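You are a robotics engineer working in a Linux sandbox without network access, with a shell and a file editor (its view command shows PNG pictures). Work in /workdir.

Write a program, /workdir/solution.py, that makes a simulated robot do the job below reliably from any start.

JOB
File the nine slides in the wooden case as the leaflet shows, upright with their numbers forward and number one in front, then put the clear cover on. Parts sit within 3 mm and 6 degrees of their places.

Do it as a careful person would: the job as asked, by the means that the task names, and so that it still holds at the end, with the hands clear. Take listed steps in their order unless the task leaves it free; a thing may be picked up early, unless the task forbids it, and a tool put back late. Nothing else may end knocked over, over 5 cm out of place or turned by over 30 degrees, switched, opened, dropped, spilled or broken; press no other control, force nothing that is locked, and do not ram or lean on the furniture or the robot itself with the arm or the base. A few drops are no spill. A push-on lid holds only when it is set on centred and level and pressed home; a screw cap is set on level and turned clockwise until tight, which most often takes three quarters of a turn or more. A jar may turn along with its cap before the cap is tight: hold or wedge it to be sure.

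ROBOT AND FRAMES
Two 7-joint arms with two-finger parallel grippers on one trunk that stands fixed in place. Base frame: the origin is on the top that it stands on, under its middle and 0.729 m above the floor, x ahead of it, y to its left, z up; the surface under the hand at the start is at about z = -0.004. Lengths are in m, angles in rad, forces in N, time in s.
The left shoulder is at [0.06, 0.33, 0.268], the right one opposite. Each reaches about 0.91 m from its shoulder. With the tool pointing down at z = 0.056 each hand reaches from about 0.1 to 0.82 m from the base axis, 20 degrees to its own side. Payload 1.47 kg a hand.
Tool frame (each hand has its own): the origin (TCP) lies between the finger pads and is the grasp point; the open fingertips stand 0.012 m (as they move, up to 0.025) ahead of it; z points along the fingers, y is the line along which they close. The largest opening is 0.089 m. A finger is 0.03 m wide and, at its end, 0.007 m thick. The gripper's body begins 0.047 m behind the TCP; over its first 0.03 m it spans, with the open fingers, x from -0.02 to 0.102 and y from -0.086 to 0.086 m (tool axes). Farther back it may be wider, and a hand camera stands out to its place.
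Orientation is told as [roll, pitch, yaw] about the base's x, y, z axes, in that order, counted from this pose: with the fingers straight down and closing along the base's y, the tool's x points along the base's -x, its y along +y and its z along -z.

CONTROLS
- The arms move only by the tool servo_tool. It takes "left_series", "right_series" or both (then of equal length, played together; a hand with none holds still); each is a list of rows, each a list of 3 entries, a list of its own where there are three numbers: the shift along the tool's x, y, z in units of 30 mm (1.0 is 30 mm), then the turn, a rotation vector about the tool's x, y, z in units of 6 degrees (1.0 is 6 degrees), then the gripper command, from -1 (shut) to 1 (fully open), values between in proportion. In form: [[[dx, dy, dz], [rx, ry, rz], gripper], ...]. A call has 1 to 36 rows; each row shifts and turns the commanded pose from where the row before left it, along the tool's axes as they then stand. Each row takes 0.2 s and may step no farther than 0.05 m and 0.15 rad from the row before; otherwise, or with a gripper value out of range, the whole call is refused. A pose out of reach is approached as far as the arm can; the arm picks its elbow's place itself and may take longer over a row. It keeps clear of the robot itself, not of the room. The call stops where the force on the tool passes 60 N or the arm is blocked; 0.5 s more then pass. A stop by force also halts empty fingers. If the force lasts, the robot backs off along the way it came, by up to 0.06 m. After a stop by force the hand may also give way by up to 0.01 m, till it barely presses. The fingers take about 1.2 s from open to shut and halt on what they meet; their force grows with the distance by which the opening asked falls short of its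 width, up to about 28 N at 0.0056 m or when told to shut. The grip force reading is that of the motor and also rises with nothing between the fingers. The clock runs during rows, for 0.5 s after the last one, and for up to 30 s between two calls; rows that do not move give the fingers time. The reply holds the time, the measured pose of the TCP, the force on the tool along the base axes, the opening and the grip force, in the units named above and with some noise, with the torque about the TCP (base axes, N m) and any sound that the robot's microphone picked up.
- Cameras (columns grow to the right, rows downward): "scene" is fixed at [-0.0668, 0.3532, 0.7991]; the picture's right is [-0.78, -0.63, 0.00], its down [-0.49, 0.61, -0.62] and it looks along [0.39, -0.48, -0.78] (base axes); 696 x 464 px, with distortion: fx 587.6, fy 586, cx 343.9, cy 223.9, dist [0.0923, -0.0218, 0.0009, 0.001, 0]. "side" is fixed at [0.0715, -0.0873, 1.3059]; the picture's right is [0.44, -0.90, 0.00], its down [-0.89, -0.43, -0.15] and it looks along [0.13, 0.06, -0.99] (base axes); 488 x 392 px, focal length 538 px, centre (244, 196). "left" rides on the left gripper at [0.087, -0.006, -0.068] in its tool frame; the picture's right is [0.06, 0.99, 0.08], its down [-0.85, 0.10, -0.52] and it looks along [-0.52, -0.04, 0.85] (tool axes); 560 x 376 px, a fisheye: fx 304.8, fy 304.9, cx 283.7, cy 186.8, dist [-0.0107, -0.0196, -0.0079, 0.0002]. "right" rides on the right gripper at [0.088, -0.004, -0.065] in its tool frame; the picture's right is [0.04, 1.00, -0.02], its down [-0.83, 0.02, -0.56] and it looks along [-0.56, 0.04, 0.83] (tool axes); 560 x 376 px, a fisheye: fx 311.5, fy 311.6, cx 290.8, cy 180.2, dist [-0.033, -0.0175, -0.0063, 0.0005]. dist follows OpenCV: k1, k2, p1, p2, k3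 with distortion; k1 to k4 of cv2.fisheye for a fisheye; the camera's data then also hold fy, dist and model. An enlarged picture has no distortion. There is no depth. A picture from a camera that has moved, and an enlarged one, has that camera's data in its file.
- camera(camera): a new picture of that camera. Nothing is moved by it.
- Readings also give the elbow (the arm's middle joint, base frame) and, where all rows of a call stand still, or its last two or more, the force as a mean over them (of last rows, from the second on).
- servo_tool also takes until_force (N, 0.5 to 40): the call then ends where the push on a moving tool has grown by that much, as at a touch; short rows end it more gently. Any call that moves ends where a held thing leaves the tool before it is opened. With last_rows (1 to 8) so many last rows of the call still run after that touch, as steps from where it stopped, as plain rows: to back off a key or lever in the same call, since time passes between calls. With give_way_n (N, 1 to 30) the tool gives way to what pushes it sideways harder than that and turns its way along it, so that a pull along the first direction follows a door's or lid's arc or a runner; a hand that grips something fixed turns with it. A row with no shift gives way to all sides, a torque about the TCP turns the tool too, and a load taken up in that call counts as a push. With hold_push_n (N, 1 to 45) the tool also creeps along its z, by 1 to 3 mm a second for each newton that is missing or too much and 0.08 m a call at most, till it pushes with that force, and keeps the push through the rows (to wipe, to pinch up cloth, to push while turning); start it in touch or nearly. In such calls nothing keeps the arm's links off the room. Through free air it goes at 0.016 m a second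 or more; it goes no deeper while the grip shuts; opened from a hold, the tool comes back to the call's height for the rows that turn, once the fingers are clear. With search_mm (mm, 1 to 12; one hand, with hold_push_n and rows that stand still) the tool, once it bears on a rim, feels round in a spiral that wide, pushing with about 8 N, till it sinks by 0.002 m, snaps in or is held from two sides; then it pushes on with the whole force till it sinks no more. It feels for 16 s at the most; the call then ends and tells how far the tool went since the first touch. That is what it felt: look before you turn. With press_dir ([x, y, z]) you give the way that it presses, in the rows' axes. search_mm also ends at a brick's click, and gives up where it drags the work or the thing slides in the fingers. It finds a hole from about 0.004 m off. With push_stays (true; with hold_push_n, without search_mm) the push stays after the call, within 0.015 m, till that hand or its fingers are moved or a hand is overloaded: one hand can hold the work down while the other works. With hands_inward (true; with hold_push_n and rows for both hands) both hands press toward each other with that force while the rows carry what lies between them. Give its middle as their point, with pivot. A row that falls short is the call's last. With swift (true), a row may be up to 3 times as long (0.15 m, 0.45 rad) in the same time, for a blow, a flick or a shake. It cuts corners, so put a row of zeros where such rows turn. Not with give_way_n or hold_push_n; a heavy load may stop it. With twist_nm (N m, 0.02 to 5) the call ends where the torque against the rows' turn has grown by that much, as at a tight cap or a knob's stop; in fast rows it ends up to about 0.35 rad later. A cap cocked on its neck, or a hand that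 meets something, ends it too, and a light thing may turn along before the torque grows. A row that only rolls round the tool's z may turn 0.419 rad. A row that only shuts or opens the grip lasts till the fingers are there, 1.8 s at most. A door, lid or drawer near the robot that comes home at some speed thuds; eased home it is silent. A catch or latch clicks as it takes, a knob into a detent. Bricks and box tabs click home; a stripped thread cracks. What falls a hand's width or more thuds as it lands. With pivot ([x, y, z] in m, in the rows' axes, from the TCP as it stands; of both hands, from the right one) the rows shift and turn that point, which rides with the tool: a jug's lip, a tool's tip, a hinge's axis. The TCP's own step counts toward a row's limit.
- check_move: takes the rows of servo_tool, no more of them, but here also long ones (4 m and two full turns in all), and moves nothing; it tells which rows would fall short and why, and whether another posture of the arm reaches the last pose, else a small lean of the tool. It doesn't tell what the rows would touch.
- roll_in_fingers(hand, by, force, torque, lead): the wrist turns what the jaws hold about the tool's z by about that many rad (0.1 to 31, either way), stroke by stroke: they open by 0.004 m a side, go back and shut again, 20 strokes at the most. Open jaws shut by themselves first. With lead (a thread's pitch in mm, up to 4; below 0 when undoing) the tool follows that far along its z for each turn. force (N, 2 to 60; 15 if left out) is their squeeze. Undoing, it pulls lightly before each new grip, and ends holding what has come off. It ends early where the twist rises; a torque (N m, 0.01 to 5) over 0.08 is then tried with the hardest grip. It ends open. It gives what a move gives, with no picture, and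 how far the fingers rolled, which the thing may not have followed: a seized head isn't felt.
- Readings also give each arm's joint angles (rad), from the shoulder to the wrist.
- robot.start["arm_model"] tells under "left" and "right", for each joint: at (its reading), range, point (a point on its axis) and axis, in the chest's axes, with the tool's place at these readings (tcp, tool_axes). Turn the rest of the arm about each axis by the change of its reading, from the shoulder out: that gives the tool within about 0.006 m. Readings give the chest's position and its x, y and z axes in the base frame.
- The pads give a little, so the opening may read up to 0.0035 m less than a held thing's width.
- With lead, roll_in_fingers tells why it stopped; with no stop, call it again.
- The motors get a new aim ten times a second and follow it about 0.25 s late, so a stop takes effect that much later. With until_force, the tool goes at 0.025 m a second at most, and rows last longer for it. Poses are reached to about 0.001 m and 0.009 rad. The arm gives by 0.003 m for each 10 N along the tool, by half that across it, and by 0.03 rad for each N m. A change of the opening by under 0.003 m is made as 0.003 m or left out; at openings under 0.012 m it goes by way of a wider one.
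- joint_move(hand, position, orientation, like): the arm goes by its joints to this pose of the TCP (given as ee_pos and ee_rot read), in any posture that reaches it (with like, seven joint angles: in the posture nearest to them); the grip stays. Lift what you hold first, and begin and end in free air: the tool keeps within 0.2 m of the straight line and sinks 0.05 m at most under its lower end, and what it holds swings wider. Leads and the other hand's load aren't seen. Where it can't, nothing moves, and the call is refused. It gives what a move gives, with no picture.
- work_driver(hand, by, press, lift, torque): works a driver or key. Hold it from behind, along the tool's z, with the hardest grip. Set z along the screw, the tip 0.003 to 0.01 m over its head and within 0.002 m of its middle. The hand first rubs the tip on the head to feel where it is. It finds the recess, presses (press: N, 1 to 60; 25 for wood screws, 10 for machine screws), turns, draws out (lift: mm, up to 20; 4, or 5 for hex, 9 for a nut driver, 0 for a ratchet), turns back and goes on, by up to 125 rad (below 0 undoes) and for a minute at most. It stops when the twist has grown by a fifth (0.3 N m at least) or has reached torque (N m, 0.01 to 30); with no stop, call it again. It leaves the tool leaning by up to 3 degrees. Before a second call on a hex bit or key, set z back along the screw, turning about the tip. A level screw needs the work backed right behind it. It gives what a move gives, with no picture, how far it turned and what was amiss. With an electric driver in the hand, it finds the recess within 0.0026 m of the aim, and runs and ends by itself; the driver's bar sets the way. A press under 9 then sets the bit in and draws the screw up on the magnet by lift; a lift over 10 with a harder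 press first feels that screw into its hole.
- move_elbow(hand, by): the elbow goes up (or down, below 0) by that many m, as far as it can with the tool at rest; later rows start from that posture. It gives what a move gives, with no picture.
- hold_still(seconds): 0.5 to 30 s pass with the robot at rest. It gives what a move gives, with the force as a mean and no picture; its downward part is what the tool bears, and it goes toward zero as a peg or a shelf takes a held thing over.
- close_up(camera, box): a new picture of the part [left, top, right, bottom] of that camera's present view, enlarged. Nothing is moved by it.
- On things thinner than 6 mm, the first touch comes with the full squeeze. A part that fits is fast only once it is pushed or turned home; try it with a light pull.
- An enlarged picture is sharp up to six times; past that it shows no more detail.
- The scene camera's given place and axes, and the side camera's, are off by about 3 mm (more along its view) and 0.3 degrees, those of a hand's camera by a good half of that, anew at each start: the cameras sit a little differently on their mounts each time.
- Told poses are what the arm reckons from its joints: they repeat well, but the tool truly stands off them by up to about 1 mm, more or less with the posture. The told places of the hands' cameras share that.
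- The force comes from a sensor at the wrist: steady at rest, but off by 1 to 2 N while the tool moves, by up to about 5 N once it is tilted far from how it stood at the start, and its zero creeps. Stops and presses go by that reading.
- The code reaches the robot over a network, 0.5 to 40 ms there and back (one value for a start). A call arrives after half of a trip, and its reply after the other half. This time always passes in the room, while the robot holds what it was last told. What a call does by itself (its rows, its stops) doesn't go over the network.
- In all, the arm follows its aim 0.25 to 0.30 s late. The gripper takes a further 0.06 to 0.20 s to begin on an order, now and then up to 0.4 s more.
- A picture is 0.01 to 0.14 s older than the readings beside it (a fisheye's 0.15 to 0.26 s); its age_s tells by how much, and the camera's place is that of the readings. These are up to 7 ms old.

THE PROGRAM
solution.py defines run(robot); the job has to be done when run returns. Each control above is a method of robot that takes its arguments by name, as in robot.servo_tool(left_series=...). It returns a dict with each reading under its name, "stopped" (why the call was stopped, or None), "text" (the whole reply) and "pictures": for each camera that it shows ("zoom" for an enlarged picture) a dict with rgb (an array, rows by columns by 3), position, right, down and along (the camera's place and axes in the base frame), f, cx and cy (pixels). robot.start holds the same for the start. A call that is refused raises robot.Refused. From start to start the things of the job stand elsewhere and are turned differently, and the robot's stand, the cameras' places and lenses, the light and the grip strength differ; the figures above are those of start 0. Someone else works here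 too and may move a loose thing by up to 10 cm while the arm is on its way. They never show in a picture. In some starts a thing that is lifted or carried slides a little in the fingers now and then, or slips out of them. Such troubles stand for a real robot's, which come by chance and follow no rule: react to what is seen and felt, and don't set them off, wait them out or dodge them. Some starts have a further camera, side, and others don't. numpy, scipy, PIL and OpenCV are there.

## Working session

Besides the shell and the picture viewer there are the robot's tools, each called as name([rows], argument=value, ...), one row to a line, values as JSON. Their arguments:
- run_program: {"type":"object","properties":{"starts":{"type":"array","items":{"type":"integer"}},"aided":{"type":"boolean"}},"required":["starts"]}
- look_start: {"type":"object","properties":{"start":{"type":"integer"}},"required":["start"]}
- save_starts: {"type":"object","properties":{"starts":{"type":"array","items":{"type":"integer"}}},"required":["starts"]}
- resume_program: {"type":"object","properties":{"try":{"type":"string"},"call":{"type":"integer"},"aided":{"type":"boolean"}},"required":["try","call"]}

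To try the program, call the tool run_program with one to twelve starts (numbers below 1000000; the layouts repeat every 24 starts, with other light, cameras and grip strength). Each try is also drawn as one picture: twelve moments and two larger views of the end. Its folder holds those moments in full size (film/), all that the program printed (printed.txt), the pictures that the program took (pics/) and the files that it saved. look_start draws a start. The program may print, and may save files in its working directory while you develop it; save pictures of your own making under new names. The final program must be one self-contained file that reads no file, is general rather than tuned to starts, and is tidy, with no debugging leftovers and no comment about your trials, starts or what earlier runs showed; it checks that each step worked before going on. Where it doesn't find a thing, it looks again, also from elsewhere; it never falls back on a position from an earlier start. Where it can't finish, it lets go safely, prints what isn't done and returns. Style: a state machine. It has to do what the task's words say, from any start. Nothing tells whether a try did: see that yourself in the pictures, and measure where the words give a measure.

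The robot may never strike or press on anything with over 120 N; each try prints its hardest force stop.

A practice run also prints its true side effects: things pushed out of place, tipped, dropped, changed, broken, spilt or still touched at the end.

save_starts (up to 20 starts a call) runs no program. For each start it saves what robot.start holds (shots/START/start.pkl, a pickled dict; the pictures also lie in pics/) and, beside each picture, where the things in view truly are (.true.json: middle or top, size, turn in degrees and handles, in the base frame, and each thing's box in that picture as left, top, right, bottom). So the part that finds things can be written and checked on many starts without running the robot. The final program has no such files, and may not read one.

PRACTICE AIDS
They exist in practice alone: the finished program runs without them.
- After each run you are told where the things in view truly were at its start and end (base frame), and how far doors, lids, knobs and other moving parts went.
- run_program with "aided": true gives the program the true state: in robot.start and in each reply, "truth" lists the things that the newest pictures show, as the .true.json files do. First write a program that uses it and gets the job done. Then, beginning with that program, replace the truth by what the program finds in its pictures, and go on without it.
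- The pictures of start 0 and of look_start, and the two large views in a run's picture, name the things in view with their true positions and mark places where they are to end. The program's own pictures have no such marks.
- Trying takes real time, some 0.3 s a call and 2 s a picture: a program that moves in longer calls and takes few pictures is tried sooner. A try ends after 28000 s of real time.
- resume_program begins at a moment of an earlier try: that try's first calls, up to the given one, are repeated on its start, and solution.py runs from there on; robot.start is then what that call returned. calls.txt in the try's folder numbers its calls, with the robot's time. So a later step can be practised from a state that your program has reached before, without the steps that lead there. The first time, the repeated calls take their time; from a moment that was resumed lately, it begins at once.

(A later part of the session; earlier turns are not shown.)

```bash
            self.glide(self.pose.at_height(max(0.34, self.pose.p[2])), stride=0.045)
            self.swing(self.home, self.solve(self.home))

''')
rep('src/p5_arm.py','''    # motion
''','''    def reaches(self, *goals):
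        return all(self.solve(goal) is not None for goal in goals)

    # motion
''')
EOF
mv src/p6_job.py src/p7_job.py
cat > src/p6_grip.py <<'EOF'
# ---------------------------------------------------------------- grips

class Grip:
    """A way to hold a thing: the pose of the fingertips in its frame and the width between them."""

    def __init__(self, tips, width, cost, play=9 * MM):
        self.tool = tips @ Pose([0, 0, -fingertip(width)])
        self.width, self.opening, self.cost = width, width + play, cost

    def on(self, pose):
        return pose.rigid() @ self.tool

    def thing(self, tool, scale):
        return tool @ self.tool.inverse() @ Pose(np.zeros(3), scale=scale)


def slide_grips(scale):
    """Grips on the faces from each edge, and grips across two edges from many angles."""
    thick, half, _ = SLIDE * scale
    grips = []
    for quarter, camera in itertools.product(range(4), (0, np.pi)):
        rolled = Pose(np.zeros(3), turn([quarter * np.pi / 2, 0, 0]))
        for depth, offset in itertools.product((18, 11, 6), (0, -12, 12, -24, 24)):
            tips = Pose([0, offset * MM, half - depth * MM], tool_axes(camera + np.pi / 2))
            grips.append(Grip(rolled @ tips, 2 * thick, 0.04 * (18 - depth) + 0.015 * abs(offset)))
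        for angle, offset in itertools.product((0, -30, 30, -75, 75, -90, 90), (0, -8, 8, -16, 16, -24, 24)):
            steep = abs(angle) < 45
            if abs(offset) < 10 or not steep:
                tips = Pose(UP * steep * 10 * MM, turn([0, np.radians(angle), 0]) @ tool_axes(camera))
                grips.append(Grip(rolled @ tips @ Pose([offset * MM, 0, MM]), 2 * half, 0.6 + 0.01 * abs(offset)))
    return grips


def knob_grips(scale):
    height = UP * (COVER_BOX[1][2] * scale + 1.5 * MM)
    return [Grip(Pose(height, tool_axes(quarter * np.pi / 2)), 2 * KNOB[1][1 - quarter % 2] * scale,
                 (0, 0.6, 0.1, 0.6)[quarter], play=14 * MM) for quarter in range(4)]


@functools.cache
def hand_points(opening):
    boxes = hand_boxes(Pose(np.zeros(3)), opening)
    return np.vstack([box.points(3 * MM if index < 4 else 12 * MM) for index, box in enumerate(boxes)])


def clearance(tool, opening, obstacles):
    points = tool.world(hand_points(opening))
    return min(box.distance(points).min() for box in obstacles)


def case_solids(case):
    """The case as an obstacle. Its tops are set low, since a guarded touch from above does no harm."""
    low = case.shifted(-UP * 2.5 * MM)
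    sides = [Box(low.turned(UP * side), CASE_BODY[0] * [1, -0.8, 0], CASE_BODY[1]) for side in (0, np.pi)]
    return case_walls(low) + sides + [Box(low, CASE_BOX[0], vec(*CASE_BOX[1][:2], CASE_BODY[0][2])),
                                      Box(low, CASE_BODY[0], vec(*CASE_BODY[1][:2], FLOOR))]


def meeting_poses(giver, given, taken, middle):
    """Poses of a slide in the air at which each hand comes from its own side and from above."""
    a, b = given.tool.R[:, 2], taken.tool.R[:, 2]
    if a @ b < -0.9:
        return
    across, up = unit(b - a) * giver.side, -unit(a + b)
    level = np.array([np.cross(across, up), across, up])
    for height, x, yaw, roll in itertools.product((0.13, 0.2), (0.33, 0.38), (0, 0.4, -0.4), (0, 0.25, -0.25)):
        yield Pose([x, np.clip(middle[1], -0.05, 0.1), middle[2] + height], turn_z(yaw) @ turn([roll, 0, 0]) @ level)
EOF
cat > src/p7_job.py <<'EOF'
# ---------------------------------------------------------------- the job

HOVER = 0.095     # height of an empty hand's TCP over the board
CARRY = 0.14      # the same with a thing in the fingers
GLANCE = 0.7      # turn of the hand that shows the camera a slide's face


class Thing:
    """What is known of a loose slide or of the cover."""

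    def __init__(self, pose, outline, box):
        self.pose, self.outline, self.box = pose, outline, box
        self.number, self.examined = None, False


class Job:
    """Each state is a method that does one step, checks it and returns the next state."""

    def __init__(self, robot):
        self.link = Link(robot)
        self.arms = [Arm(self.link, "left"), Arm(self.link, "right")]
        self.arm = self.arms[0]
        self.case = self.cover = self.thing = self.grip = None
        self.levels, self.slides, self.filed, self.covered = {}, [], [], False
        self.places, self.failed_grips = [], []

    def run(self):
        state, troubles = self.find_case, 0
        for _ in range(250):
            try:
                state = state()
            except Trouble as trouble:
                print(f"{state.__name__}: {trouble}")
                state, troubles = self.recover, troubles + 1
            if state is None or troubles > 30:
                break
        self.finish()

    # moving and measuring

    @property
    def level(self):
        return self.middle[2]

    @property
    def middle(self):
        return self.case.p if self.case else vec(0.3, -0.02, 0)

    @property
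    def other(self):
        return self.arms[self.arm is self.arms[0]]

    @property
    def missing(self):
        return [number for number in NUMBERS if number not in self.filed]

    @property
    def holding(self):
        return self.grip is not None and max(0.8 * MM, self.grip.width - 5 * MM) < self.arm.width < self.grip.width + 4 * MM

    def use(self, arm):
        self.arm = arm
        self.other.park()
        if arm in self.levels:
            self.case = self.case.at_height(self.levels[arm])

    def arm_for(self, point):
        return self.arms[int(point[1] < self.middle[1])]

    def go(self, goal):
        self.arm.travel(goal, self.level + (CARRY if self.grip else HOVER), self.middle)

    def rise(self, height):
        self.arm.move_to(np.maximum(self.arm.pose.p, [-np.inf, -np.inf, self.level + height]), stride=0.016)

    def fit_case_here(self, spread):
        view = self.arm.look(self.case.world(corners(*CASE_BOX)))
        fit = Fit(self.case, case_outline(self.filed), [view], spread)
        note('case', fit.support, fit.weakest(0, 1), self.case.local(fit.pose.p) * 1e3, dev_case(fit.pose))
        return fit if fit.weakest(0, 1) > 0.42 else None

    def measure_case(self):
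        fit = self.fit_case_here([0.004, 0.004, 0, 0, 0, 0.03, 0])
        if fit:
            self.case = fit.pose
        return fit is not None

    def obstacles(self):
        boxes = case_solids(self.case) + [Box(slot_pose(self.case, n), -LEANING, LEANING) for n in self.filed]
        boxes += [slide_box(slide.pose) for slide in self.slides if slide is not self.thing]
        if self.cover not in (None, self.thing):
            boxes += [Box(self.cover.pose.shifted(-UP * 2.5 * MM), *box) for box in (COVER_BOX, KNOB)]
        ground = min(self.level, self.thing.pose.world(corners(*self.thing.box))[:, 2].min()) - 3 * MM
        return boxes + [Box(Pose(UP * ground), [-2, -2, -2], [2, 2, 0])]

    def standoff(self, tool):
        """The pose on the way to a grip at which the open hand can turn above everything."""
        pose = tool @ Pose([0, 0, -0.04])
        lowest = min(pose.turned(UP * twist).world(hand_points(Arm.FULL_OPENING))[:, 2].min() for twist in (-GLANCE, 0, GLANCE))
        return pose @ Pose([0, 0, min(0, lowest - self.level - 0.075) / max(0.5, np.cos(lean_of(tool)))])

    def release_height(self, grip, number):
        """How far above its seat a slide is let go so that the fingers keep off its neighbours."""
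        tool, obstacles = grip.on(slot_pose(self.case, number)), self.obstacles()
        for height in np.arange(2, 16, 1.0) * MM:
            if clearance(tool.shifted(UP * height), grip.opening, obstacles) > 1.2 * MM:
                return height
        return None

    def can_file(self, arm, grip):
        number = self.thing.number or self.missing[-1]
        tool = grip.on(slot_pose(self.case, number))
        return lean_of(tool) < 0.6 and self.release_height(grip, number) is not None and arm.reaches(tool)

    def cover_seat(self, arm, grip):
        """The cover on the case, the way round that needs the least turning and that the arm reaches."""
        seats = [self.case @ Pose(UP * SHOULDER, turn_z(way)) for way in (0, np.pi)]
        seats.sort(key=lambda seat: -seat.R[:, 0] @ self.cover.pose.R[:, 0])
        return next((seat for seat in seats if arm.reaches(grip.on(seat))), None)

    def plan_grip(self, grips, penalty):
        """The arm and the grip that suit the thing best as it stands now."""
        pose, obstacles, ways = self.thing.pose, self.obstacles(), []
        for arm, grip in itertools.product(self.arms, grips):
            tool = grip.on(pose)
            outward = tool.R[1, 0] * np.sign(pose.p[1] - self.middle[1])
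            failed = sum(np.linalg.norm(tool.p - other.p) < 0.006 and abs(tool.R[:, 1] @ other.R[:, 1]) > 0.9
                         for other in self.failed_grips)
            if lean_of(tool) < 0.9:
                ways.append((grip.cost + 1.5 * lean_of(tool) + 0.05 * outward + 0.5 * failed
                             + 0.15 * (arm is not self.arm_for(pose.p)), arm, grip, tool))
        best, least = None, np.inf
        for cost, arm, grip, tool in sorted(ways, key=lambda way: way[0]):
            if cost >= least:
                break
            room = clearance(tool, grip.opening, obstacles)
            cost += 0.1 * max(0, 3 - room / MM) + 2 * (room < 0)
            if room > -3 * MM and cost < least and arm.reaches(tool, self.standoff(tool)):
                cost += penalty(arm, grip)
                if cost < least:
                    best, least = (arm, grip), cost
                    note('plan', arm.name, cost, 'room', room * 1e3, 'w', grip.width, grip.tool.p * 1e3, 'lean', lean_of(tool), 'yaw', yaw_of(tool))
        if best is None:
            raise Trouble("no grip reaches it")
        self.use(best[0])
        return best[1]

    def glances(self, standoff):
        """Views of the thing with the hand turned to one side and then to the other."""
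        arm = self.arm
        arm.opening = arm.FULL_OPENING
        twist = arm.solve(standoff)[6]
        poses = [standoff.turned(UP * angle) for angle in (-GLANCE, GLANCE) if abs(twist - arm.side * angle) < 2.9]
        poses = sorted(filter(arm.reaches, poses), key=lambda pose: -pose.R[:, 0] @ arm.pose.R[:, 0])
        poses += [pose for side in (-1, 1) if arm.reaches(pose := standoff @ Pose([0, side * 0.05, 0]))
                  and not any(side * other.R[:, 0] @ standoff.R[:, 1] > 0 for other in poses)]
        for index, pose in enumerate(poses):
            (arm.glide if index else self.go)(pose)
            yield self.look_at_thing()

    def look_at_thing(self):
        return self.arm.look(self.thing.pose.world(corners(*self.thing.box, 7 * MM)))

    def fit_thing(self, views, slack=3 * MM):
        """Measures the thing anew. Returns whether every view shows it."""
        thing = self.thing
        blocks = case_blocks(self.case, self.filed) + hand_boxes(self.other.pose, self.other.width)
        blocks += [slide_box(slide.pose) for slide in self.slides if slide.examined and slide is not thing]
        fit = Fit(thing.pose, thing.outline, views, [slack] * 3 + [slack * 15] * 3 + [0], blocks)
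        note('fit', fit.supports, fit.weakest(1, 0 if thing is self.cover else 2), 'seen', fit.seen, (dev_cover if thing is self.cover else dev_slide)(fit.pose))
        if min(fit.supports) < 0.38 or fit.weakest(1, 0 if thing is self.cover else 2) < 0.35:
            return False
        thing.pose = fit.pose
        return True

    def study(self, grip):
        """Measures the thing from all sides, last from where the fingers will close in on it."""
        standoff = self.standoff(grip.on(self.thing.pose))
        views = list(self.glances(standoff))
        (self.arm.glide if views else self.go)(standoff)
        return self.fit_thing(views + [self.look_at_thing()])

    def close_on(self, grip):
        """Feels its way to the grip and shuts the fingers."""
        arm, tool = self.arm, grip.on(self.thing.pose)
        by_edges = self.thing is not self.cover and abs(grip.tool.R[0, 2]) > 0.9
        beyond = 4 * MM if by_edges else 0
        arm.opening = grip.opening
        arm.glide(tool @ Pose([0, 0, min(-0.035, tool.local(arm.pose.p)[2])]))
        arm.set_opening(grip.opening)
        arm.move_to(tool.world([0, 0, -0.022]))
        short = arm.feel_to(tool.world([0, 0, beyond])) - beyond
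        note('at grip', tool.local(arm.pose.p) * 1e3, rotvec_of(tool.R.T @ arm.pose.R) * 1e3, short * 1e3)
        if short < 2 * MM:
            arm.set_opening(0)
            tips = self.thing.pose.rigid().inverse() @ tool @ Pose(tool.local(arm.pose.p) * [1, 0, 1] + UP * fingertip(grip.width))
            self.grip = Grip(tips, grip.width, grip.cost, grip.opening - grip.width)
            note('shut', arm.width)
        if not self.holding:
            self.failed_grips.append(tool)
            self.let_go(grip.opening)
            raise Trouble("the fingers did not get hold of it")

    def let_go(self, opening):
        self.grip = None
        self.arm.set_opening(opening)
        self.arm.back_off(0.035)

    def forget(self, place):
        """The thing is not where it was thought to be; it will be looked for near the place first."""
        self.slides = [slide for slide in self.slides if slide is not self.thing]
        self.cover = None if self.thing is self.cover else self.cover
        if self.thing.examined:
            self.places = [vec(*place[:2], self.level)] + self.all_places()

    def all_places(self):
        return [self.middle + [x, y, 0] for x, y in ((0, 0.16), (0, -0.16), (0, 0), (0, 0.3), (-0.05, -0.28),
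                                                     (-0.1, 0.12), (-0.1, -0.12), (0.08, 0.1), (0.08, -0.1))]

    def survey(self, centre, fallen_too):
        """Looks at the place from three sides and notes the slides and the cover that show there."""
        arm, views = self.arm, []
        arm.opening = arm.FULL_OPENING
        x, y, z = centre
        inner = max(y, self.middle[1] - 0.18)
        for eye, yaw in ((vec(x + 0.01, inner, z + 0.38), 0.5),
                         (vec(min(x, self.middle[0]) + 0.16, inner - arm.side * 0.08, z + 0.36), 1),
                         (vec(max(x - 0.16, 0.1), np.clip(y - arm.side * 0.04, -0.09, 0.09), z + 0.36), 0)):
            goal = arm.viewpoint(eye, centre + 0.03 * UP, arm.side * yaw * np.pi)
            if arm.reaches(goal):
                self.go(goal)
                views.append(arm.look(centre + corners([-0.13, -0.12, 0.03], [0.13, 0.12, 0.03])))
        if len(views) < 2:
            return
        area = views, centre, 0.15, self.level, self.case.scale
        fits = [fit for fit in find_standing_slides(*area) if Box(self.case, *CASE_BOX).distance(fit.pose.p) > 0]
        if fallen_too:
            fits += find_fallen_slides(*area, case_blocks(self.case, self.filed))
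        known = [slide.pose for slide in self.slides] + [slot_pose(self.case, number) for number in self.filed]
        for fit in distinct(fits, 8 * MM):
            if fit.support > 0.42: note('slide', fit.support, fit.weakest(1, 2), 'seen', fit.seen, dev_slide(fit.pose))
            if fit.support > 0.48 and all(np.linalg.norm(fit.pose.p - pose.p) > 6 * MM for pose in known):
                self.slides.append(Thing(fit.pose, slide_outline, (-SLIDE, SLIDE)))
        fit = find_cover(*area)
        note('cover', fit.support, dev_cover(fit.pose))
        if fit.support > 0.55:
            self.cover = Thing(fit.pose, knob_outline, KNOB)

    # states

    def find_case(self):
        x, y, z = self.middle
        self.use(self.arm)
        if not self.grip:
            self.arm.opening = Arm.FULL_OPENING
        for shift in (0, -0.12, 0.12):
            target = vec(x, np.clip(y + shift, -0.18, 0.18), z)
            goals = [self.arm.viewpoint(target + [-0.04, 0, 0.45], target, self.arm.side * yaw) for yaw in (0, 1)]
            self.go(next(filter(self.arm.reaches, goals), goals[0]))
            for guess in case_candidates(self.arm.look(), target):
                fit = fit_case(guess, [self.arm.look(guess.world(corners(*CASE_BOX, 0.012)))], self.filed)
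                note('found', fit.support, fit.weakest(0, 1), dev_case(fit.pose))
                if fit.weakest(0, 1) > 0.5:
                    self.case = Pose(fit.pose.p, fit.pose.R, (self.case if self.levels else fit.pose).scale)
                    return self.choose
        raise Trouble("the case is not to be seen")

    def calibrate(self):
        """Looks at the case from all round, which gives its size and the camera's true seat on the hand."""
        arm = next(arm for arm in self.arms if arm not in self.levels)
        self.use(arm)
        axes, fits = Pose(self.case.p, turn_z(wrap(2 * self.case.yaw) / 2)), []
        for x, y, z, yaw in ((-0.03, 0, 0.42, 0), (-0.1, 0, 0.19, 0), (0, 0.085, 0.19, 1.5), (0.04, 0, 0.21, 1),
                             (0, -0.085, 0.19, 0.5)):
            goal = arm.viewpoint(axes.world([x, y * arm.side, z]), axes.p, axes.yaw + arm.side * yaw * np.pi)
            if arm.reaches(goal):
                self.go(goal)
                fits.append(self.fit_case_here([0.007, 0.007, 0.007, 0, 0, 0.02, 0]))
                if fits[-1] is None:
                    return self.find_case
        self.case, correction, wobble = calibrate_camera(self.case, fits, not self.levels)
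        note('cal', len(fits), wobble * 1e3, correction.p * 1e3, dev_case(self.case))
        if wobble > 1 * MM:
            return self.find_case
        arm.correction, self.levels[arm] = correction, self.level
        self.survey(self.middle + [0, arm.side * 0.16, 0], fallen_too=False)
        self.places = self.all_places()
        return self.choose

    def choose(self):
        """Decides what comes next. The slides go in from the back to the front, as on the leaflet."""
        if len(self.levels) < len(self.arms):
            return self.calibrate
        if self.grip:
            return self.put_cover if self.thing is self.cover else self.insert_slide
        if not self.missing:
            self.thing = self.cover
            return self.take_cover if self.cover else self.search
        self.slides.sort(key=lambda slide: np.linalg.norm(slide.pose.p - self.arm.pose.p))
        wanted = [slide for slide in self.slides if slide.number == self.missing[-1]]
        unread = [slide for slide in self.slides if not slide.examined]
        face_down = [slide for slide in self.slides if slide.number is None]
        for slides, state in ((wanted, self.take_slide), (unread, self.read_slide), (face_down, self.take_slide)):
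            if slides:
                self.thing = slides[0]
                return state
        return self.search

    def search(self):
        if not self.places:
            return None
        place = self.places.pop(0)
        self.use(self.arm_for(place))
        self.survey(place, fallen_too=bool(self.missing))
        return self.choose

    def read_number(self, view):
        slide, number = self.thing, read_label(self.thing.pose, view)
        if number:
            slide.number = number
            slide.pose = slide.pose.turned(UP * np.pi * (slide.pose.local(view.eye)[0] > 0))
        return number

    def read_slide(self):
        grip = self.plan_grip(slide_grips(self.case.scale), lambda arm, grip: 0)
        views = []
        for view in self.glances(self.standoff(grip.on(self.thing.pose))):
            views.append(view)
            if not self.fit_thing(views, 2 * MM):
                self.forget(self.thing.pose.p)
                break
            if self.read_number(view):
                break
        self.thing.examined = True
        return self.choose

    def take_slide(self):
        grip = self.plan_grip(slide_grips(self.case.scale), lambda arm, grip: 0 if self.can_file(arm, grip) else 0.8)
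        if not self.study(grip):
            self.forget(self.thing.pose.p)
            return self.choose
        self.close_on(grip)
        self.arm.back_off(0.025)
        self.rise(CARRY)
        return self.insert_slide

    def plan_meeting(self):
        giver, taker = self.arm, self.other
        in_the_way = hand_boxes(self.grip.tool, self.grip.opening)
        grips = [grip for grip in slide_grips(self.case.scale) if lean_of(grip.tool) < 0.6]
        for grip in sorted(grips, key=lambda grip: grip.cost + lean_of(grip.tool)):
            if clearance(grip.tool, grip.opening, in_the_way) > 2.5 * MM and self.can_file(taker, grip):
                for pose in meeting_poses(giver, self.grip, grip, self.middle):
                    if giver.reaches(self.grip.on(pose)) and taker.reaches(grip.on(pose), grip.on(pose) @ Pose([0, 0, -0.05])):
                        note('meeting', pose.p, grip.width, grip.tool.p * 1e3, giver.solve(self.grip.on(pose)), taker.solve(grip.on(pose)))
                        return grip, pose
        raise Trouble("the other hand cannot take the slide")

    def hand_over(self):
        """The other hand measures the slide and takes it from above its top edge."""
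        grip, pose = self.plan_meeting()
        giver, taker, given = self.arm, self.other, self.grip
        self.go(given.on(pose))
        self.thing.pose = given.thing(giver.pose, self.case.scale)
        standoff = grip.on(self.thing.pose) @ Pose([0, 0, -0.05])
        away = -np.sign(self.thing.pose.local(giver.pose.p)[0] + 1e-4) * self.thing.pose.R[:, 0]
        taker.opening = max(0.04, grip.opening)
        self.arm, self.grip = taker, None
        try:
            high = standoff.shifted(vec(0, taker.side * 0.05, 0.15))
            taker.swing(high, taker.solve(standoff))
            taker.glide(standoff.shifted(0.04 * away))
            views = [self.look_at_thing()]
            taker.glide(standoff)
            if not self.fit_thing(views + [self.look_at_thing()], 7 * MM):
                raise Trouble("the slide is not to be seen in the other hand")
            before = self.thing.pose
            if self.thing.number is None:
                self.read_number(views[0])
            self.close_on(Grip(self.thing.pose.rigid().inverse() @ grip.on(before) @ Pose(UP * fingertip(grip.width)), grip.width, 0))
        except Trouble:
            self.arm, self.grip = giver, given
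            raise
        giver.set_opening(given.opening)
        giver.back_off(0.05)
        self.thing.number = self.thing.number or self.missing[-1]
        return self.insert_slide

    def insert_slide(self):
        arm, number = self.arm, self.thing.number
        self.use(arm)
        if number is None or not self.can_file(arm, self.grip):
            return self.hand_over
        self.go(self.grip.on(slot_pose(self.case, number)).at_height(self.level + CARRY))
        if not self.measure_case():
            return self.find_case
        dev_held(self, 'hover')
        seat, depth = self.grip.on(slot_pose(self.case, number)), (RIM - FLOOR) * self.case.scale
        height = self.release_height(self.grip, number) or 15 * MM
        arm.glide(seat.shifted(UP * (depth + 0.03)), stride=0.015)
        arm.move_to(seat.p + UP * (depth + 0.018))
        height += arm.feel_to(seat.p + UP * height)
        note('in', seat.local(arm.pose.p) * 1e3, arm.force, height * 1e3)
        if self.holding and height > depth - 5 * MM:
            self.rise(CARRY)
            return self.hand_over
        self.let_go(self.grip.opening)
        return self.check_slide

    def check_slide(self):
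        """The slide has to stand on the floor of its own slot and show its number to the front."""
        arm, slide = self.arm, self.thing
        slide.pose = place = slot_pose(self.case, slide.number)
        self.rise(HOVER)
        arm.opening = 0.03
        poses = [Pose(place.world([x, 0, 0]), tool_axes(yaw)).at_height(self.level + HOVER + 0.01)
                 for x, yaw in ((-0.04 - 0.06 * (arm.pose.R[:, 0] @ place.R[:, 0]), yaw_of(arm.pose)), (-0.04, arm.side * np.pi / 2))]
        self.go(next(filter(arm.reaches, poses), poses[0]))
        view = self.look_at_thing()
        fit = Fit(place, slide_outline, [view], [0.0005, 0.001, 0.003, 0.03, 0.04, 0.02, 0], case_blocks(self.case, self.filed))
        note('check', fit.support, fit.weakest(1, 2), place.local(fit.pose.p) * 1e3, dev_slide(fit.pose))
        seated = fit.weakest(1, 2) > 0.35 and np.linalg.norm(fit.pose.p - place.p) < 2.5 * MM
        self.forget(place.p)
        if seated and read_label(fit.pose, view) == slide.number:
            self.filed.append(slide.number)
            self.places = self.all_places()
        return self.choose

    def take_cover(self):
        self.cover.examined = True
        grip = self.plan_grip(knob_grips(self.case.scale), lambda arm, grip: 0 if self.cover_seat(arm, grip) else np.inf)
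        if not self.study(grip):
            self.forget(self.cover.pose.p)
            return self.choose
        self.close_on(grip)
        self.rise(CARRY + 0.01)
        return self.put_cover

    def put_cover(self):
        arm = self.arm
        self.go(self.grip.on(self.cover_seat(arm, self.grip)).at_height(self.level + CARRY + 0.01))
        dev_held(self, 'hover')
        if not self.measure_case():
            return self.find_case
        seat = self.grip.on(self.cover_seat(arm, self.grip))
        arm.glide(seat.shifted(UP * 0.05))
        arm.move_to(seat.p + UP * 0.04)
        arm.feel_to(seat.p - UP * 0.005, force=6, stride=0.003)
        note('on', seat.local(arm.pose.p) * 1e3, arm.force)
        self.cover.pose = self.cover_seat(arm, self.grip)
        self.let_go(self.grip.opening)
        return self.check_cover

    def check_cover(self):
        seat = self.cover.pose
        if not self.study(self.plan_grip(knob_grips(self.case.scale), lambda arm, grip: arm is not self.arm)):
            self.forget(seat.p)
            return self.choose
        self.measure_case()
        off = (self.case @ Pose(UP * SHOULDER)).local(self.cover.pose.world(UP * KNOB[1][2])) - UP * KNOB[1][2]
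        note('cover off', off * 1e3, rotvec_of(seat.R.T @ self.cover.pose.R))
        self.covered = np.linalg.norm(off) < 2 * MM and np.linalg.norm(rotvec_of(seat.R.T @ self.cover.pose.R)) < 0.07
        return None if self.covered else self.choose

    def recover(self):
        """Sorts out what the hand still holds, and gets it clear of the work."""
        self.link.rest()
        if self.grip and not self.holding:
            self.forget(self.arm.pose.p)
            self.grip = None
        self.other.park()
        self.rise(CARRY)
        return self.choose if self.case else self.find_case

    def finish(self):
        for arm in self.arms:
            arm.park()
        if self.missing:
            print("Not done: these slides are not filed:", *self.missing)
        if not self.covered:
            print("Not done: the cover is not on the case.")


def run(robot):
    Job(robot).run()
EOF
python3 - <<'EOF'
def rep(path,a,new):
    p=open(path).read(); assert a in p,a; open(path,'w').write(p.replace(a,new))
rep('src/p1_geo.py','import cv2\n','import functools\nimport itertools\n\nimport cv2\n')
rep('src/p4_things.py','WINDOW = ','LEANING = vec(4, 26, 25) * MM\nWINDOW = ')
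rep('src/p4_things.py','plan.picture(view, 0.02)','plan.picture(view, centre[2] + 0.02)')
rep('src/p4_things.py','''    return [Pose(p, turn_z(yaw), 0.97) for p, yaw in plan.best(score_at, np.radians(np.arange(0, 180, 3)), 3, 0.03, 0)]''','''    guesses = plan.best(score_at, np.radians(np.arange(0, 180, 3)), 3, 0.03, centre[2])
    return [Pose(p, turn_z(yaw), 0.97) for p, yaw in guesses]''')
rep('devhooks.py',"('find_case', 'calibrate', 'survey', 'inspect', 'grasp', 'insert', 'check_slide', 'take_cover', 'put_cover')","('find_case', 'calibrate', 'survey', 'read_slide', 'take_slide', 'hand_over', 'insert_slide', 'check_slide', 'take_cover', 'put_cover', 'check_cover', 'recover', 'finish')")
rep('devhooks.py',"note('== %s  t=%.0f' % (name, self.link.readings['clock']), self.arm.name); return","note('== %s  t=%.0f' % (name, self.link.readings['clock']), self.arm.name, *a)\n        if DEV['n'] > DEV_LIMIT and name != 'finish': raise RuntimeError('too many calls')\n        return")
p=open('devhooks.py').read(); i=p.index('def dev_held'); j=p.index('def _wrap_state')
p=p[:i]+'''def dev_held(job, tag):
    a = job.arm; pose = job.grip.thing(a.pose, job.case.scale)
    note('held', tag, 'w %.4f' % a.width, (dev_cover if job.thing is job.cover else dev_slide)(pose))
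DEV_LIMIT = 1100
_print = print
def print(*a, **k):
    if 'file' not in k: note('PRINT', *a); a = [' '.join(map(str, a))[:110]]
    _print(*a, **k)
'''+p[j:]
p=p.replace("wrap(pose.yaw - np.radians(t['yaw'] + 90)))\n","wrap(pose.yaw - np.radians(t['yaw'] + 90))) + (' tilt %.0f/%s' % (np.degrees(np.arccos(pose.R[2, 2])), t['tilt']) if t['tilt'] > 1 or pose.R[2, 2] < 0.9996 else '')\n")
p=p.replace("wrap(2 * (pose.yaw - np.radians(t['yaw'] + 90))) / 2)\n","wrap(2 * (pose.yaw - np.radians(t['yaw'] + 90))) / 2) + ' tilt %.1f/%s' % (np.degrees(np.arccos(min(1, pose.R[2, 2]))), t['tilt'])\n")
open('devhooks.py','w').write(p)
EOF
cat > ed.py <<'EOF'
def sub(path,a,b,new):
    p=open(path).read(); i=p.index(a); j=p.index(b,i) if b else len(p); open(path,'w').write(p[:i]+new+p[j:])
def rep(path,a,new):
    p=open(path).read(); assert p.count(a)==1,(p.count(a),a); open(path,'w').write(p.replace(a,new))
G,V,F,T,A,GR,J,D='src/p1_geo.py src/p2_view.py src/p3_fit.py src/p4_things.py src/p5_arm.py src/p6_grip.py src/p7_job.py devhooks.py'.split()
EOF
./build.sh; python3 -c "
import pickle,numpy as np
print(np.array(pickle.load(open('shots/0/start.pkl','rb'))['arm_model']['left']['range']).T)"
```

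```text
1537 lines
[[-3.05433 -2.02458 -3.05433 -0.05236 -3.05433 -1.65806 -3.05433]
 [ 3.05433  2.05949  3.05433  3.15905  3.05433  3.10669  3.05433]]
```

run_program(starts=[1,2], aided=true)

```text
start 1: the program ran to its end; ended at 979 s after 713 calls; force stops 0; side effects: wj slide cover was dropped, not set down; picture: runs/013_start1/film.png
truly, at the start (base frame, m): wooden slide case middle [0.296, -0.029, 0.02], turned -88.0 degrees; red lecture slide middle [0.282, 0.057, 0.026], turned -86.0 degrees; yellow lecture slide middle [0.304, 0.149, 0.026], turned -100.0 degrees; blue lecture slide middle [0.315, -0.247, 0.026], turned 87.0 degrees; white lecture slide middle [0.338, 0.165, 0.026], turned 93.0 degrees; green lecture slide middle [0.373, 0.076, 0.026], turned 98.0 degrees; orange lecture slide middle [0.239, 0.13, 0.026], turned -80.0 degrees; black lecture slide middle [0.238, 0.068, 0.026], turned 91.0 degrees; pink lecture slide middle [0.261, -0.239, 0.026], turned -86.0 degrees; teal lecture slide middle [0.37, -0.244, 0.026], turned 92.0 degrees; clear slide cover middle [0.306, -0.137, 0.028], turned 89.0 degrees; lecture slide leaflet middle [0.533, -0.083, 0.129], turned -95.0 degrees; disc player play key middle [0.601, 0.209, 0.037], slid to -0.0 (shut 0.0, open 0.002); pocket diary middle [0.456, 0.29, 0.004], turned -162.0 degrees; black folder middle [0.573, -0.46, 0.22], turned -90.0 degrees; stack of papers middle [0.577, -0.463, 0.233], turned -90.0 degrees
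truly, at the end (base frame, m): wooden slide case middle [0.296, -0.029, 0.02], turned -88.0 degrees; red lecture slide middle [0.227, -0.031, 0.037], turned -88.0 degrees; yellow lecture slide middle [0.244, -0.03, 0.037], turned -88.0 degrees; blue lecture slide middle [0.261, -0.031, 0.037], turned -89.0 degrees; white lecture slide middle [0.278, -0.029, 0.037], turned -88.0 degrees; green lecture slide middle [0.296, -0.029, 0.037], turned -88.0 degrees; orange lecture slide middle [0.313, -0.029, 0.037], turned -88.0 degrees; black lecture slide middle [0.331, -0.028, 0.037], turned -88.0 degrees; pink lecture slide middle [0.348, -0.027, 0.037], turned -88.0 degrees; teal lecture slide middle [0.365, -0.027, 0.037], turned -88.0 degrees; clear slide cover middle [0.319, 0.081, 0.036], turned -80.0 degrees; blue folder middle [0.577, -0.465, 0.248], turned -89.0 degrees; stack of papers middle [0.577, -0.463, 0.233], turned -90.0 degrees; black folder middle [0.573, -0.46, 0.22], turned -90.0 degrees; stack of papers middle [0.571, -0.464, 0.206], turned -91.0 degrees; black folder middle [0.58, -0.462, 0.193], turned -90.0 degrees
truly, parts that move: disc player play key slides from 0 (shut) to 2 (open) mm: -0 at the start, -0 to -0 on the way, -0 at the end; radio aerial turns from 0 (shut) to 115 (open) degrees: -0 at the start, -0 to -0 on the way, -0 at the end; radio tuning dial turns from 0 (shut) to 280 (open) degrees: 35 at the start, 35 to 35 on the way, 35 at the end; radio aerial tip slides from 0 (shut) to 170 (open) mm: 0 at the start, 0 to 0 on the way, 0 at the end
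take_slide: stopped in row 3 (left hand): the held thing left the tool; the commanded pose is now the measured
find_case: the case is not to be seen
find_case: stopped in row 6 (right hand): the held thing left the tool; the commanded pose is now the measured
find_case: the case is not to be seen
find_case: the case is not to be seen
put_cover: stopped in row 7 (right hand): the held thing left the tool; the commanded pose is now the measured
Not done: the cover is not on the case.
filed [9, 8, 7, 6, 5, 4, 3, 2, 1] covered False calls 713

start 2: the program ran to its end; ended at 530 s after 347 calls; force stops 0; side effects: none; picture: runs/013_start2/film.png
truly, at the start (base frame, m): wooden slide case middle [0.283, -0.081, 0.019], turned -97.0 degrees; red lecture slide middle [0.235, 0.018, 0.026], turned -100.0 degrees; yellow lecture slide middle [0.289, 0.009, 0.026], turned 83.0 degrees; blue lecture slide middle [0.231, 0.099, 0.026], turned 83.0 degrees; white lecture slide middle [0.343, 0.003, 0.026], turned 90.0 degrees; green lecture slide middle [0.204, -0.308, 0.026], turned -90.0 degrees; orange lecture slide middle [0.352, 0.09, 0.026], turned 81.0 degrees; black lecture slide middle [0.252, -0.312, 0.026], turned 83.0 degrees; pink lecture slide middle [0.334, -0.319, 0.026], turned -85.0 degrees; teal lecture slide middle [0.315, 0.085, 0.026], turned -91.0 degrees; clear slide cover middle [0.264, -0.212, 0.028], turned -96.0 degrees; lecture slide leaflet middle [0.522, -0.17, 0.128], turned -93.0 degrees; blue folder middle [0.517, -0.542, 0.247], turned -95.0 degrees; stack of papers middle [0.517, -0.539, 0.234], turned -96.0 degrees; black folder middle [0.519, -0.537, 0.22], turned -96.0 degrees; stack of papers middle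 [0.517, -0.539, 0.207], turned -98.0 degrees
truly, at the end (base frame, m): wooden slide case middle [0.283, -0.081, 0.019], turned -97.0 degrees; red lecture slide middle [0.235, 0.018, 0.026], turned -100.0 degrees; yellow lecture slide middle [0.289, 0.009, 0.026], turned 83.0 degrees; blue lecture slide middle [0.231, 0.099, 0.026], turned 83.0 degrees; white lecture slide middle [0.343, 0.003, 0.026], turned 90.0 degrees; green lecture slide middle [0.182, -0.308, 0.013], turned -95.0 degrees; orange lecture slide middle [0.352, 0.09, 0.026], turned 81.0 degrees; black lecture slide middle [0.252, -0.312, 0.026], turned 83.0 degrees; pink lecture slide middle [0.334, -0.319, 0.026], turned -85.0 degrees; teal lecture slide middle [0.317, 0.084, 0.026], turned -91.0 degrees; clear slide cover middle [0.264, -0.212, 0.028], turned -96.0 degrees; blue folder middle [0.517, -0.542, 0.247], turned -95.0 degrees; stack of papers middle [0.517, -0.539, 0.234], turned -96.0 degrees; black folder middle [0.519, -0.537, 0.22], turned -96.0 degrees; stack of papers middle [0.517, -0.539, 0.207], turned -98.0 degrees; black folder middle [0.517, -0.537, 0.194], turned -97.0 degrees
truly, parts that move: radio aerial tip slides from 0 (shut) to 170 (open) mm: 0 at the start, 0 to 0 on the way, 0 at the end; radio aerial turns from 0 (shut) to 115 (open) degrees: -0 at the start, -0 to -0 on the way, -0 at the end; radio tuning dial turns from 0 (shut) to 280 (open) degrees: 35 at the start, 35 to 35 on the way, 35 at the end; disc player play key slides from 0 (shut) to 2 (open) mm: -0 at the start, -0 to -0 on the way, -0 at the end; radio volume dial turns from 0 (shut) to 240 (open) degrees: 0 at the start, 0 to 0 on the way, 0 at the end
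take_slide: stopped in row 4 (left hand): the held thing left the tool; the commanded pose is now the measured
take_slide: the fingers did not get hold of it
take_slide: the fingers did not get hold of it
take_slide: the fingers did not get hold of it
take_slide: joint_move was refused: it found no way there; nothing moved
take_slide: joint_move was refused: it found no way there; nothing moved
take_slide: joint_move was refused: it found no way there; nothing moved
take_slide: joint_move was refused: it found no way there; nothing moved
take_slide: joint_move was refused: it found no way there; nothing moved
take_slide: joint_move was refused: it found no way there; nothing moved
take_slide: joint_move was refused: it found no way there; nothing moved
take_slide: joint_move was refused: it found no way there; nothing moved
take_slide: joint_move was refused: it found no way there; nothing moved
take_slide: joint_move was refused: it found no way there; nothing moved
take_slide: joint_move was refused: it found no way there; nothing moved
take_slide: joint_move was refused: it found no way there; nothing moved
take_slide: joint_move was refused: it found no way there; nothing moved
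take_slide: joint_move was refused: it found no way there; nothing moved
take_slide: joint_move was refused: it found no way there; nothing moved
take_slide: joint_move was refused: it found no way there; nothing moved
take_slide: joint_move was refused: it found no way there; nothing moved
take_slide: joint_move was refused: it found no way there; nothing moved
take_slide: joint_move was refused: it found no way there; nothing moved
take_slide: joint_move was refused: it found no way there; nothing moved
take_slide: joint_move was refused: it found no way there; nothing moved
take_slide: joint_move was refused: it found no way there; nothing moved
take_slide: joint_move was refused: it found no way there; nothing moved
take_slide: joint_move was refused: it found no way there; nothing moved
take_slide: joint_move was refused: it found no way there; nothing moved
take_slide: joint_move was refused: it found no way there; nothing moved
take_slide: joint_move was refused: it found no way there; nothing moved
Not done: these slides are not filed: 1 2 3 4 5 6 7 8 9
Not done: the cover is not on the case.
filed [] covered False calls 347
```

```bash
cd /workdir && n=runs/013_start1/notes.txt; grep -E "^\[[0-9]+\] (held|check|in |PRINT|case)" $n | tail -n +11 | cut -c1-125; awk '/== take_cover/{f=1} f' $n | grep -vE "stopped|text|PRINT" | cut -c1-140 | head -60
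```

```text
[107] case 0.871 0.838 [ 0.41 -0.02  0.  ] err(-0.0 -0.0 0.7 | -0.3) s 0.9661/0.9646
[107] held hover w 0.0032 teal(0.1 0.4 0.8 | -0.3)
[110] in [-0.01 -0.28 -1.46] [-2.4 -0.5  0.3] 2.0
[116] check 0.765 0.737 [-0.42  0.43 -0.65] teal(0.1 0.5 0.6 | -0.3)
[137] case 0.855 0.797 [-0.3  -0.13  0.  ] err(-0.3 -0.2 0.7 | -0.3) s 0.9661/0.9646
[137] held hover w 0.0032 pink(-0.4 0.3 1.3 | -0.2)
[140] in [  0.2    0.46 -13.78] [-0.4 -0.6  0.3] 13.0
[146] check 0.757 0.693 [-0.33 -0.14 -1.51] pink(-0.5 -0.7 -0.3 | -0.5)
[172] PRINT take_slide: stopped in row 3 (left hand): the held thing left the tool; the commanded pose is now the measured on
[241] case 0.884 0.871 [0.15 0.08 0.  ] err(-0.2 -0.1 0.7 | -0.3) s 0.9661/0.9646
[241] held hover w 0.0479 black(-1.0 -0.2 5.9 | -0.4)
[245] in [-0.29  0.37 -4.2 ] [-1.1 -1.9  4.5] 2.0
[251] check 0.885 0.855 [ 0.52  0.01 -0.43] black(0.1 -0.0 0.8 | -0.5)
[274] case 0.779 0.721 [ 0.79 -0.16  0.  ] err(0.6 -0.2 0.3 | -0.3) s 0.9661/0.9646
[274] held hover w 0.0032 orange(0.2 0.4 -0.2 | -0.3)
[277] in [  0.32   0.42 -13.48] [-0.4 -0.2  0.5] 13.0
[283] check 0.783 0.75 [-0.37  0.06 -1.74] orange(0.6 0.4 -0.9 | -0.1)
[304] case 0.754 0.599 [-0.12  0.09  0.  ] err(0.5 -0.1 0.3 | -0.4) s 0.9661/0.9646
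[304] held hover w 0.0032 green(0.4 -0.3 0.5 | -0.0)
[307] in [  0.33   0.21 -13.03] [-0.6 -0.2 -0.3] 13.0
[313] check 0.883 0.854 [-0.24 -0.11 -0.51] green(0.3 -0.2 0.3 | -0.5)
[336] case 0.78 0.715 [-0.41 -0.19  0.  ] err(0.1 -0.3 0.3 | -0.3) s 0.9661/0.9646
[336] held hover w 0.0032 white(0.2 0.3 0.8 | -0.4)
[339] in [ -0.24   0.45 -14.52] [-0.9  1.9 -0.1] 14.0
[345] check 0.759 0.736 [ 0.04  0.32 -0.1 ] white(0.8 -0.5 0.7 | -0.5)
[368] case 0.736 0.606 [0.04 0.1  0.  ] err(0.2 -0.2 0.7 | -0.2) s 0.9661/0.9646
[368] held hover w 0.0032 blue(0.2 0.4 0.5 | -0.2)
[371] in [ -0.51   0.38 -12.54] [-0.3 -1.  -0.4] 13.0
[377] check 0.885 0.863 [-0.1  -0.25 -0.59] blue(0.3 0.5 0.6 | 0.8)
[398] case 0.664 0.504 [ 0.18 -0.28  0.  ] err(0.3 -0.5 0.3 | -0.2) s 0.9661/0.9646
[398] held hover w 0.0032 yellow(0.4 0.3 6.4 | -0.3)
[401] in [ -0.11  -0.2  -12.74] [ 0.  -0.3 -0.2] 13.0
[407] check 0.782 0.686 [-0.18  0.27 -0.13] yellow(0.0 -0.9 0.7 | -0.4)
[426] case 0.641 0.42 [-0.32  0.11  0.  ] err(0.0 -0.4 0.3 | -0.2) s 0.9661/0.9646
[446] PRINT find_case: the case is not to be seen
[452] case 0.649 0.426 [-0.13  0.03  0.  ] err(0.2 -0.5 0.3 | -0.2) s 0.9661/0.9646
[452] held hover w 0.0032 red(0.4 -0.6 0.3 | -0.4)
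[455] in [  0.25  -0.13 -12.2 ] [-0.8 -0.3 -0.2] 13.0
[461] check 0.963 0.922 [-0.31  0.33 -1.56] red(0.4 -0.3 -0.7 | -0.4) tilt 2/2
[479] held hover w 0.0151 err(0.4 -0.0 0.2 | -0.3) tilt 0.3/1
[481] case 0.456 0.171 [-0.81  0.36  0.  ] err(-0.6 -0.1 0.7 | -0.3) s 0.9661/0.9646
[488] PRINT find_case: stopped in row 6 (right hand): the held thing left the tool; the commanded pose is now the measured on
[519] held hover w 0.0151 err(-0.4 0.1 1.1 | -0.3) tilt 0.3/0
[521] case 0.488 0.236 [-0.69  0.35  0.  ] err(-0.5 -0.1 0.7 | -0.3) s 0.9661/0.9646
[539] PRINT find_case: the case is not to be seen
[541] held hover w 0.0151 err(0.3 0.7 -0.0 | -0.1) tilt 0.3/0
[543] case 0.483 0.211 [-0.56  0.02  0.  ] err(-0.3 -0.4 0.7 | -0.3) s 0.9661/0.9646
[561] PRINT find_case: the case is not to be seen
[563] PRINT put_cover: stopped in row 7 (right hand): the held thing left the tool; the commanded pose is now the measured on
[713] PRINT Not done: the cover is not on the case.
[461] == take_cover  t=610 left
[461] plan right -0.001 room 36.944 w 0.015 [ 0.    0.   68.03] lean 0.0 yaw -0.017
[472] fit [0.96, 0.96, 0.97] 0.942 seen 1.0 err(-0.2 0.2 1.0 | -0.1) tilt 0.6/0
[476] at grip [ 0.07 -1.5   0.  ] [-4.49  1.7  -0.11] 0.0
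[477] shut 0.015
[478] == put_cover  t=634 right
[479] held hover w 0.0151 err(0.4 -0.0 0.2 | -0.3) tilt 0.3/1
[481] case 0.456 0.171 [-0.81  0.36  0.  ] err(-0.6 -0.1 0.7 | -0.3) s 0.9661/0.9646
[481] == find_case  t=637 right
[485] found 0.008 0.004 err(149.5 318.5 0.7 | 102.8) s 0.9163/0.9646
[486] found 0.136 0.007 err(213.8 343.2 0.7 | -75.0) s 0.9074/0.9646
[487] found 0.352 0.036 err(129.6 -374.4 0.7 | 87.1) s 1.0295/0.9646
[488] == recover  t=643 right
[490] == survey  t=645 right [ 0.33 -0.15  0.  ]
[503] cover 0.853 err(0.4 -0.0 0.4 | 0.1) tilt 0.0/0
[503] == take_cover  t=666 right
[503] plan right -0.003 room 45.691 w 0.015 [ 0.    0.   68.03] lean 0.0 yaw -0.069
[512] fit [0.94, 0.95, 0.96] 0.904 seen 1.0 err(0.3 -0.0 1.1 | -0.0) tilt 0.4/0
[516] at grip [-1.06 -0.33  0.1 ] [ 0.1   3.   -2.29] 0.0
[517] shut 0.015
[518] == put_cover  t=684 right
[519] held hover w 0.0151 err(-0.4 0.1 1.1 | -0.3) tilt 0.3/0
[521] case 0.488 0.236 [-0.69  0.35  0.  ] err(-0.5 -0.1 0.7 | -0.3) s 0.9661/0.9646
[521] == find_case  t=688 right
[525] found 0.18 0.005 err(213.6 344.9 0.7 | 105.6) s 0.9086/0.9646
[526] found 0.009 0.004 err(148.2 317.7 0.7 | 105.7) s 0.9156/0.9646
[527] found 0.045 0.031 err(133.2 -310.5 0.7 | -24.5) s 1.0121/0.9646
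[531] found 0.614 0.07 err(127.6 -456.1 0.7 | 87.2) s 1.0074/0.9646
[532] found 0.15 0.016 err(152.4 87.8 0.7 | 83.6) s 0.9121/0.9646
[533] found 0.218 0.088 err(-18.8 -0.9 0.7 | 179.7) s 0.9648/0.9646
[537] found 0.326 0.166 err(-0.4 -0.3 0.7 | 179.7) s 0.9663/0.9646
[538] found 0.425 0.021 err(215.8 340.8 0.7 | -74.0) s 0.9194/0.9646
[539] found 0.333 0.073 err(-128.5 -210.5 0.7 | -90.2) s 0.9992/0.9646
[539] == recover  t=702 right
[540] == put_cover  t=704 right
[541] held hover w 0.0151 err(0.3 0.7 -0.0 | -0.1) tilt 0.3/0
[543] case 0.483 0.211 [-0.56  0.02  0.  ] err(-0.3 -0.4 0.7 | -0.3) s 0.9661/0.9646
[543] == find_case  t=707 right
[547] found 0.235 0.004 err(214.3 343.6 0.7 | -74.2) s 0.9088/0.9646
[548] found 0.01 0.007 err(147.9 317.6 0.7 | 105.9) s 0.9164/0.9646
[549] found 0.325 0.004 err(129.7 -368.8 0.7 | -93.0) s 1.0234/0.9646
[553] found 0.623 0.07 err(128.1 -455.4 0.7 | -92.8) s 1.0034/0.9646
[554] found 0.15 0.018 err(154.4 88.7 0.7 | -96.5) s 0.9169/0.9646
[555] found 0.215 0.078 err(-18.5 -0.8 0.7 | 179.7) s 0.9662/0.9646
[559] found 0.323 0.191 err(-0.5 -0.2 0.7 | 179.7) s 0.9665/0.9646
[560] found 0.452 0.009 err(214.6 343.1 0.7 | -74.0) s 0.9153/0.9646
[561] found 0.334 0.075 err(-129.2 -208.8 0.7 | -90.3) s 1.0131/0.9646
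[561] == recover  t=720 right
[562] == put_cover  t=722 right
[563] == recover  t=724 right
[567] == survey  t=728 left [ 0.3 -0.   0. ]
[580] cover 0.407 err(40.7 -111.9 -4.8 | 81.6) tilt 0.0/170
[580] == survey  t=750 left [0.3  0.13 0.  ]
[593] cover 0.225 err(33.4 -86.2 -9.9 | -35.1) tilt 0.0/170
[595] == survey  t=778 right [ 0.3  -0.19  0.  ]
[608] cover 0.257 err(33.3 -127.0 -9.2 | 3.5) tilt 0.0/170
[610] == survey  t=805 left [ 0.3  -0.03  0.  ]
[623] cover 0.411 err(-82.7 -118.3 -1.5 | 81.4) tilt 0.0/170
[623] == survey  t=825 left [0.3  0.27 0.  ]
[636] cover 0.133 err(122.5 134.5 -2.1 | 86.6) tilt 0.0/170
```

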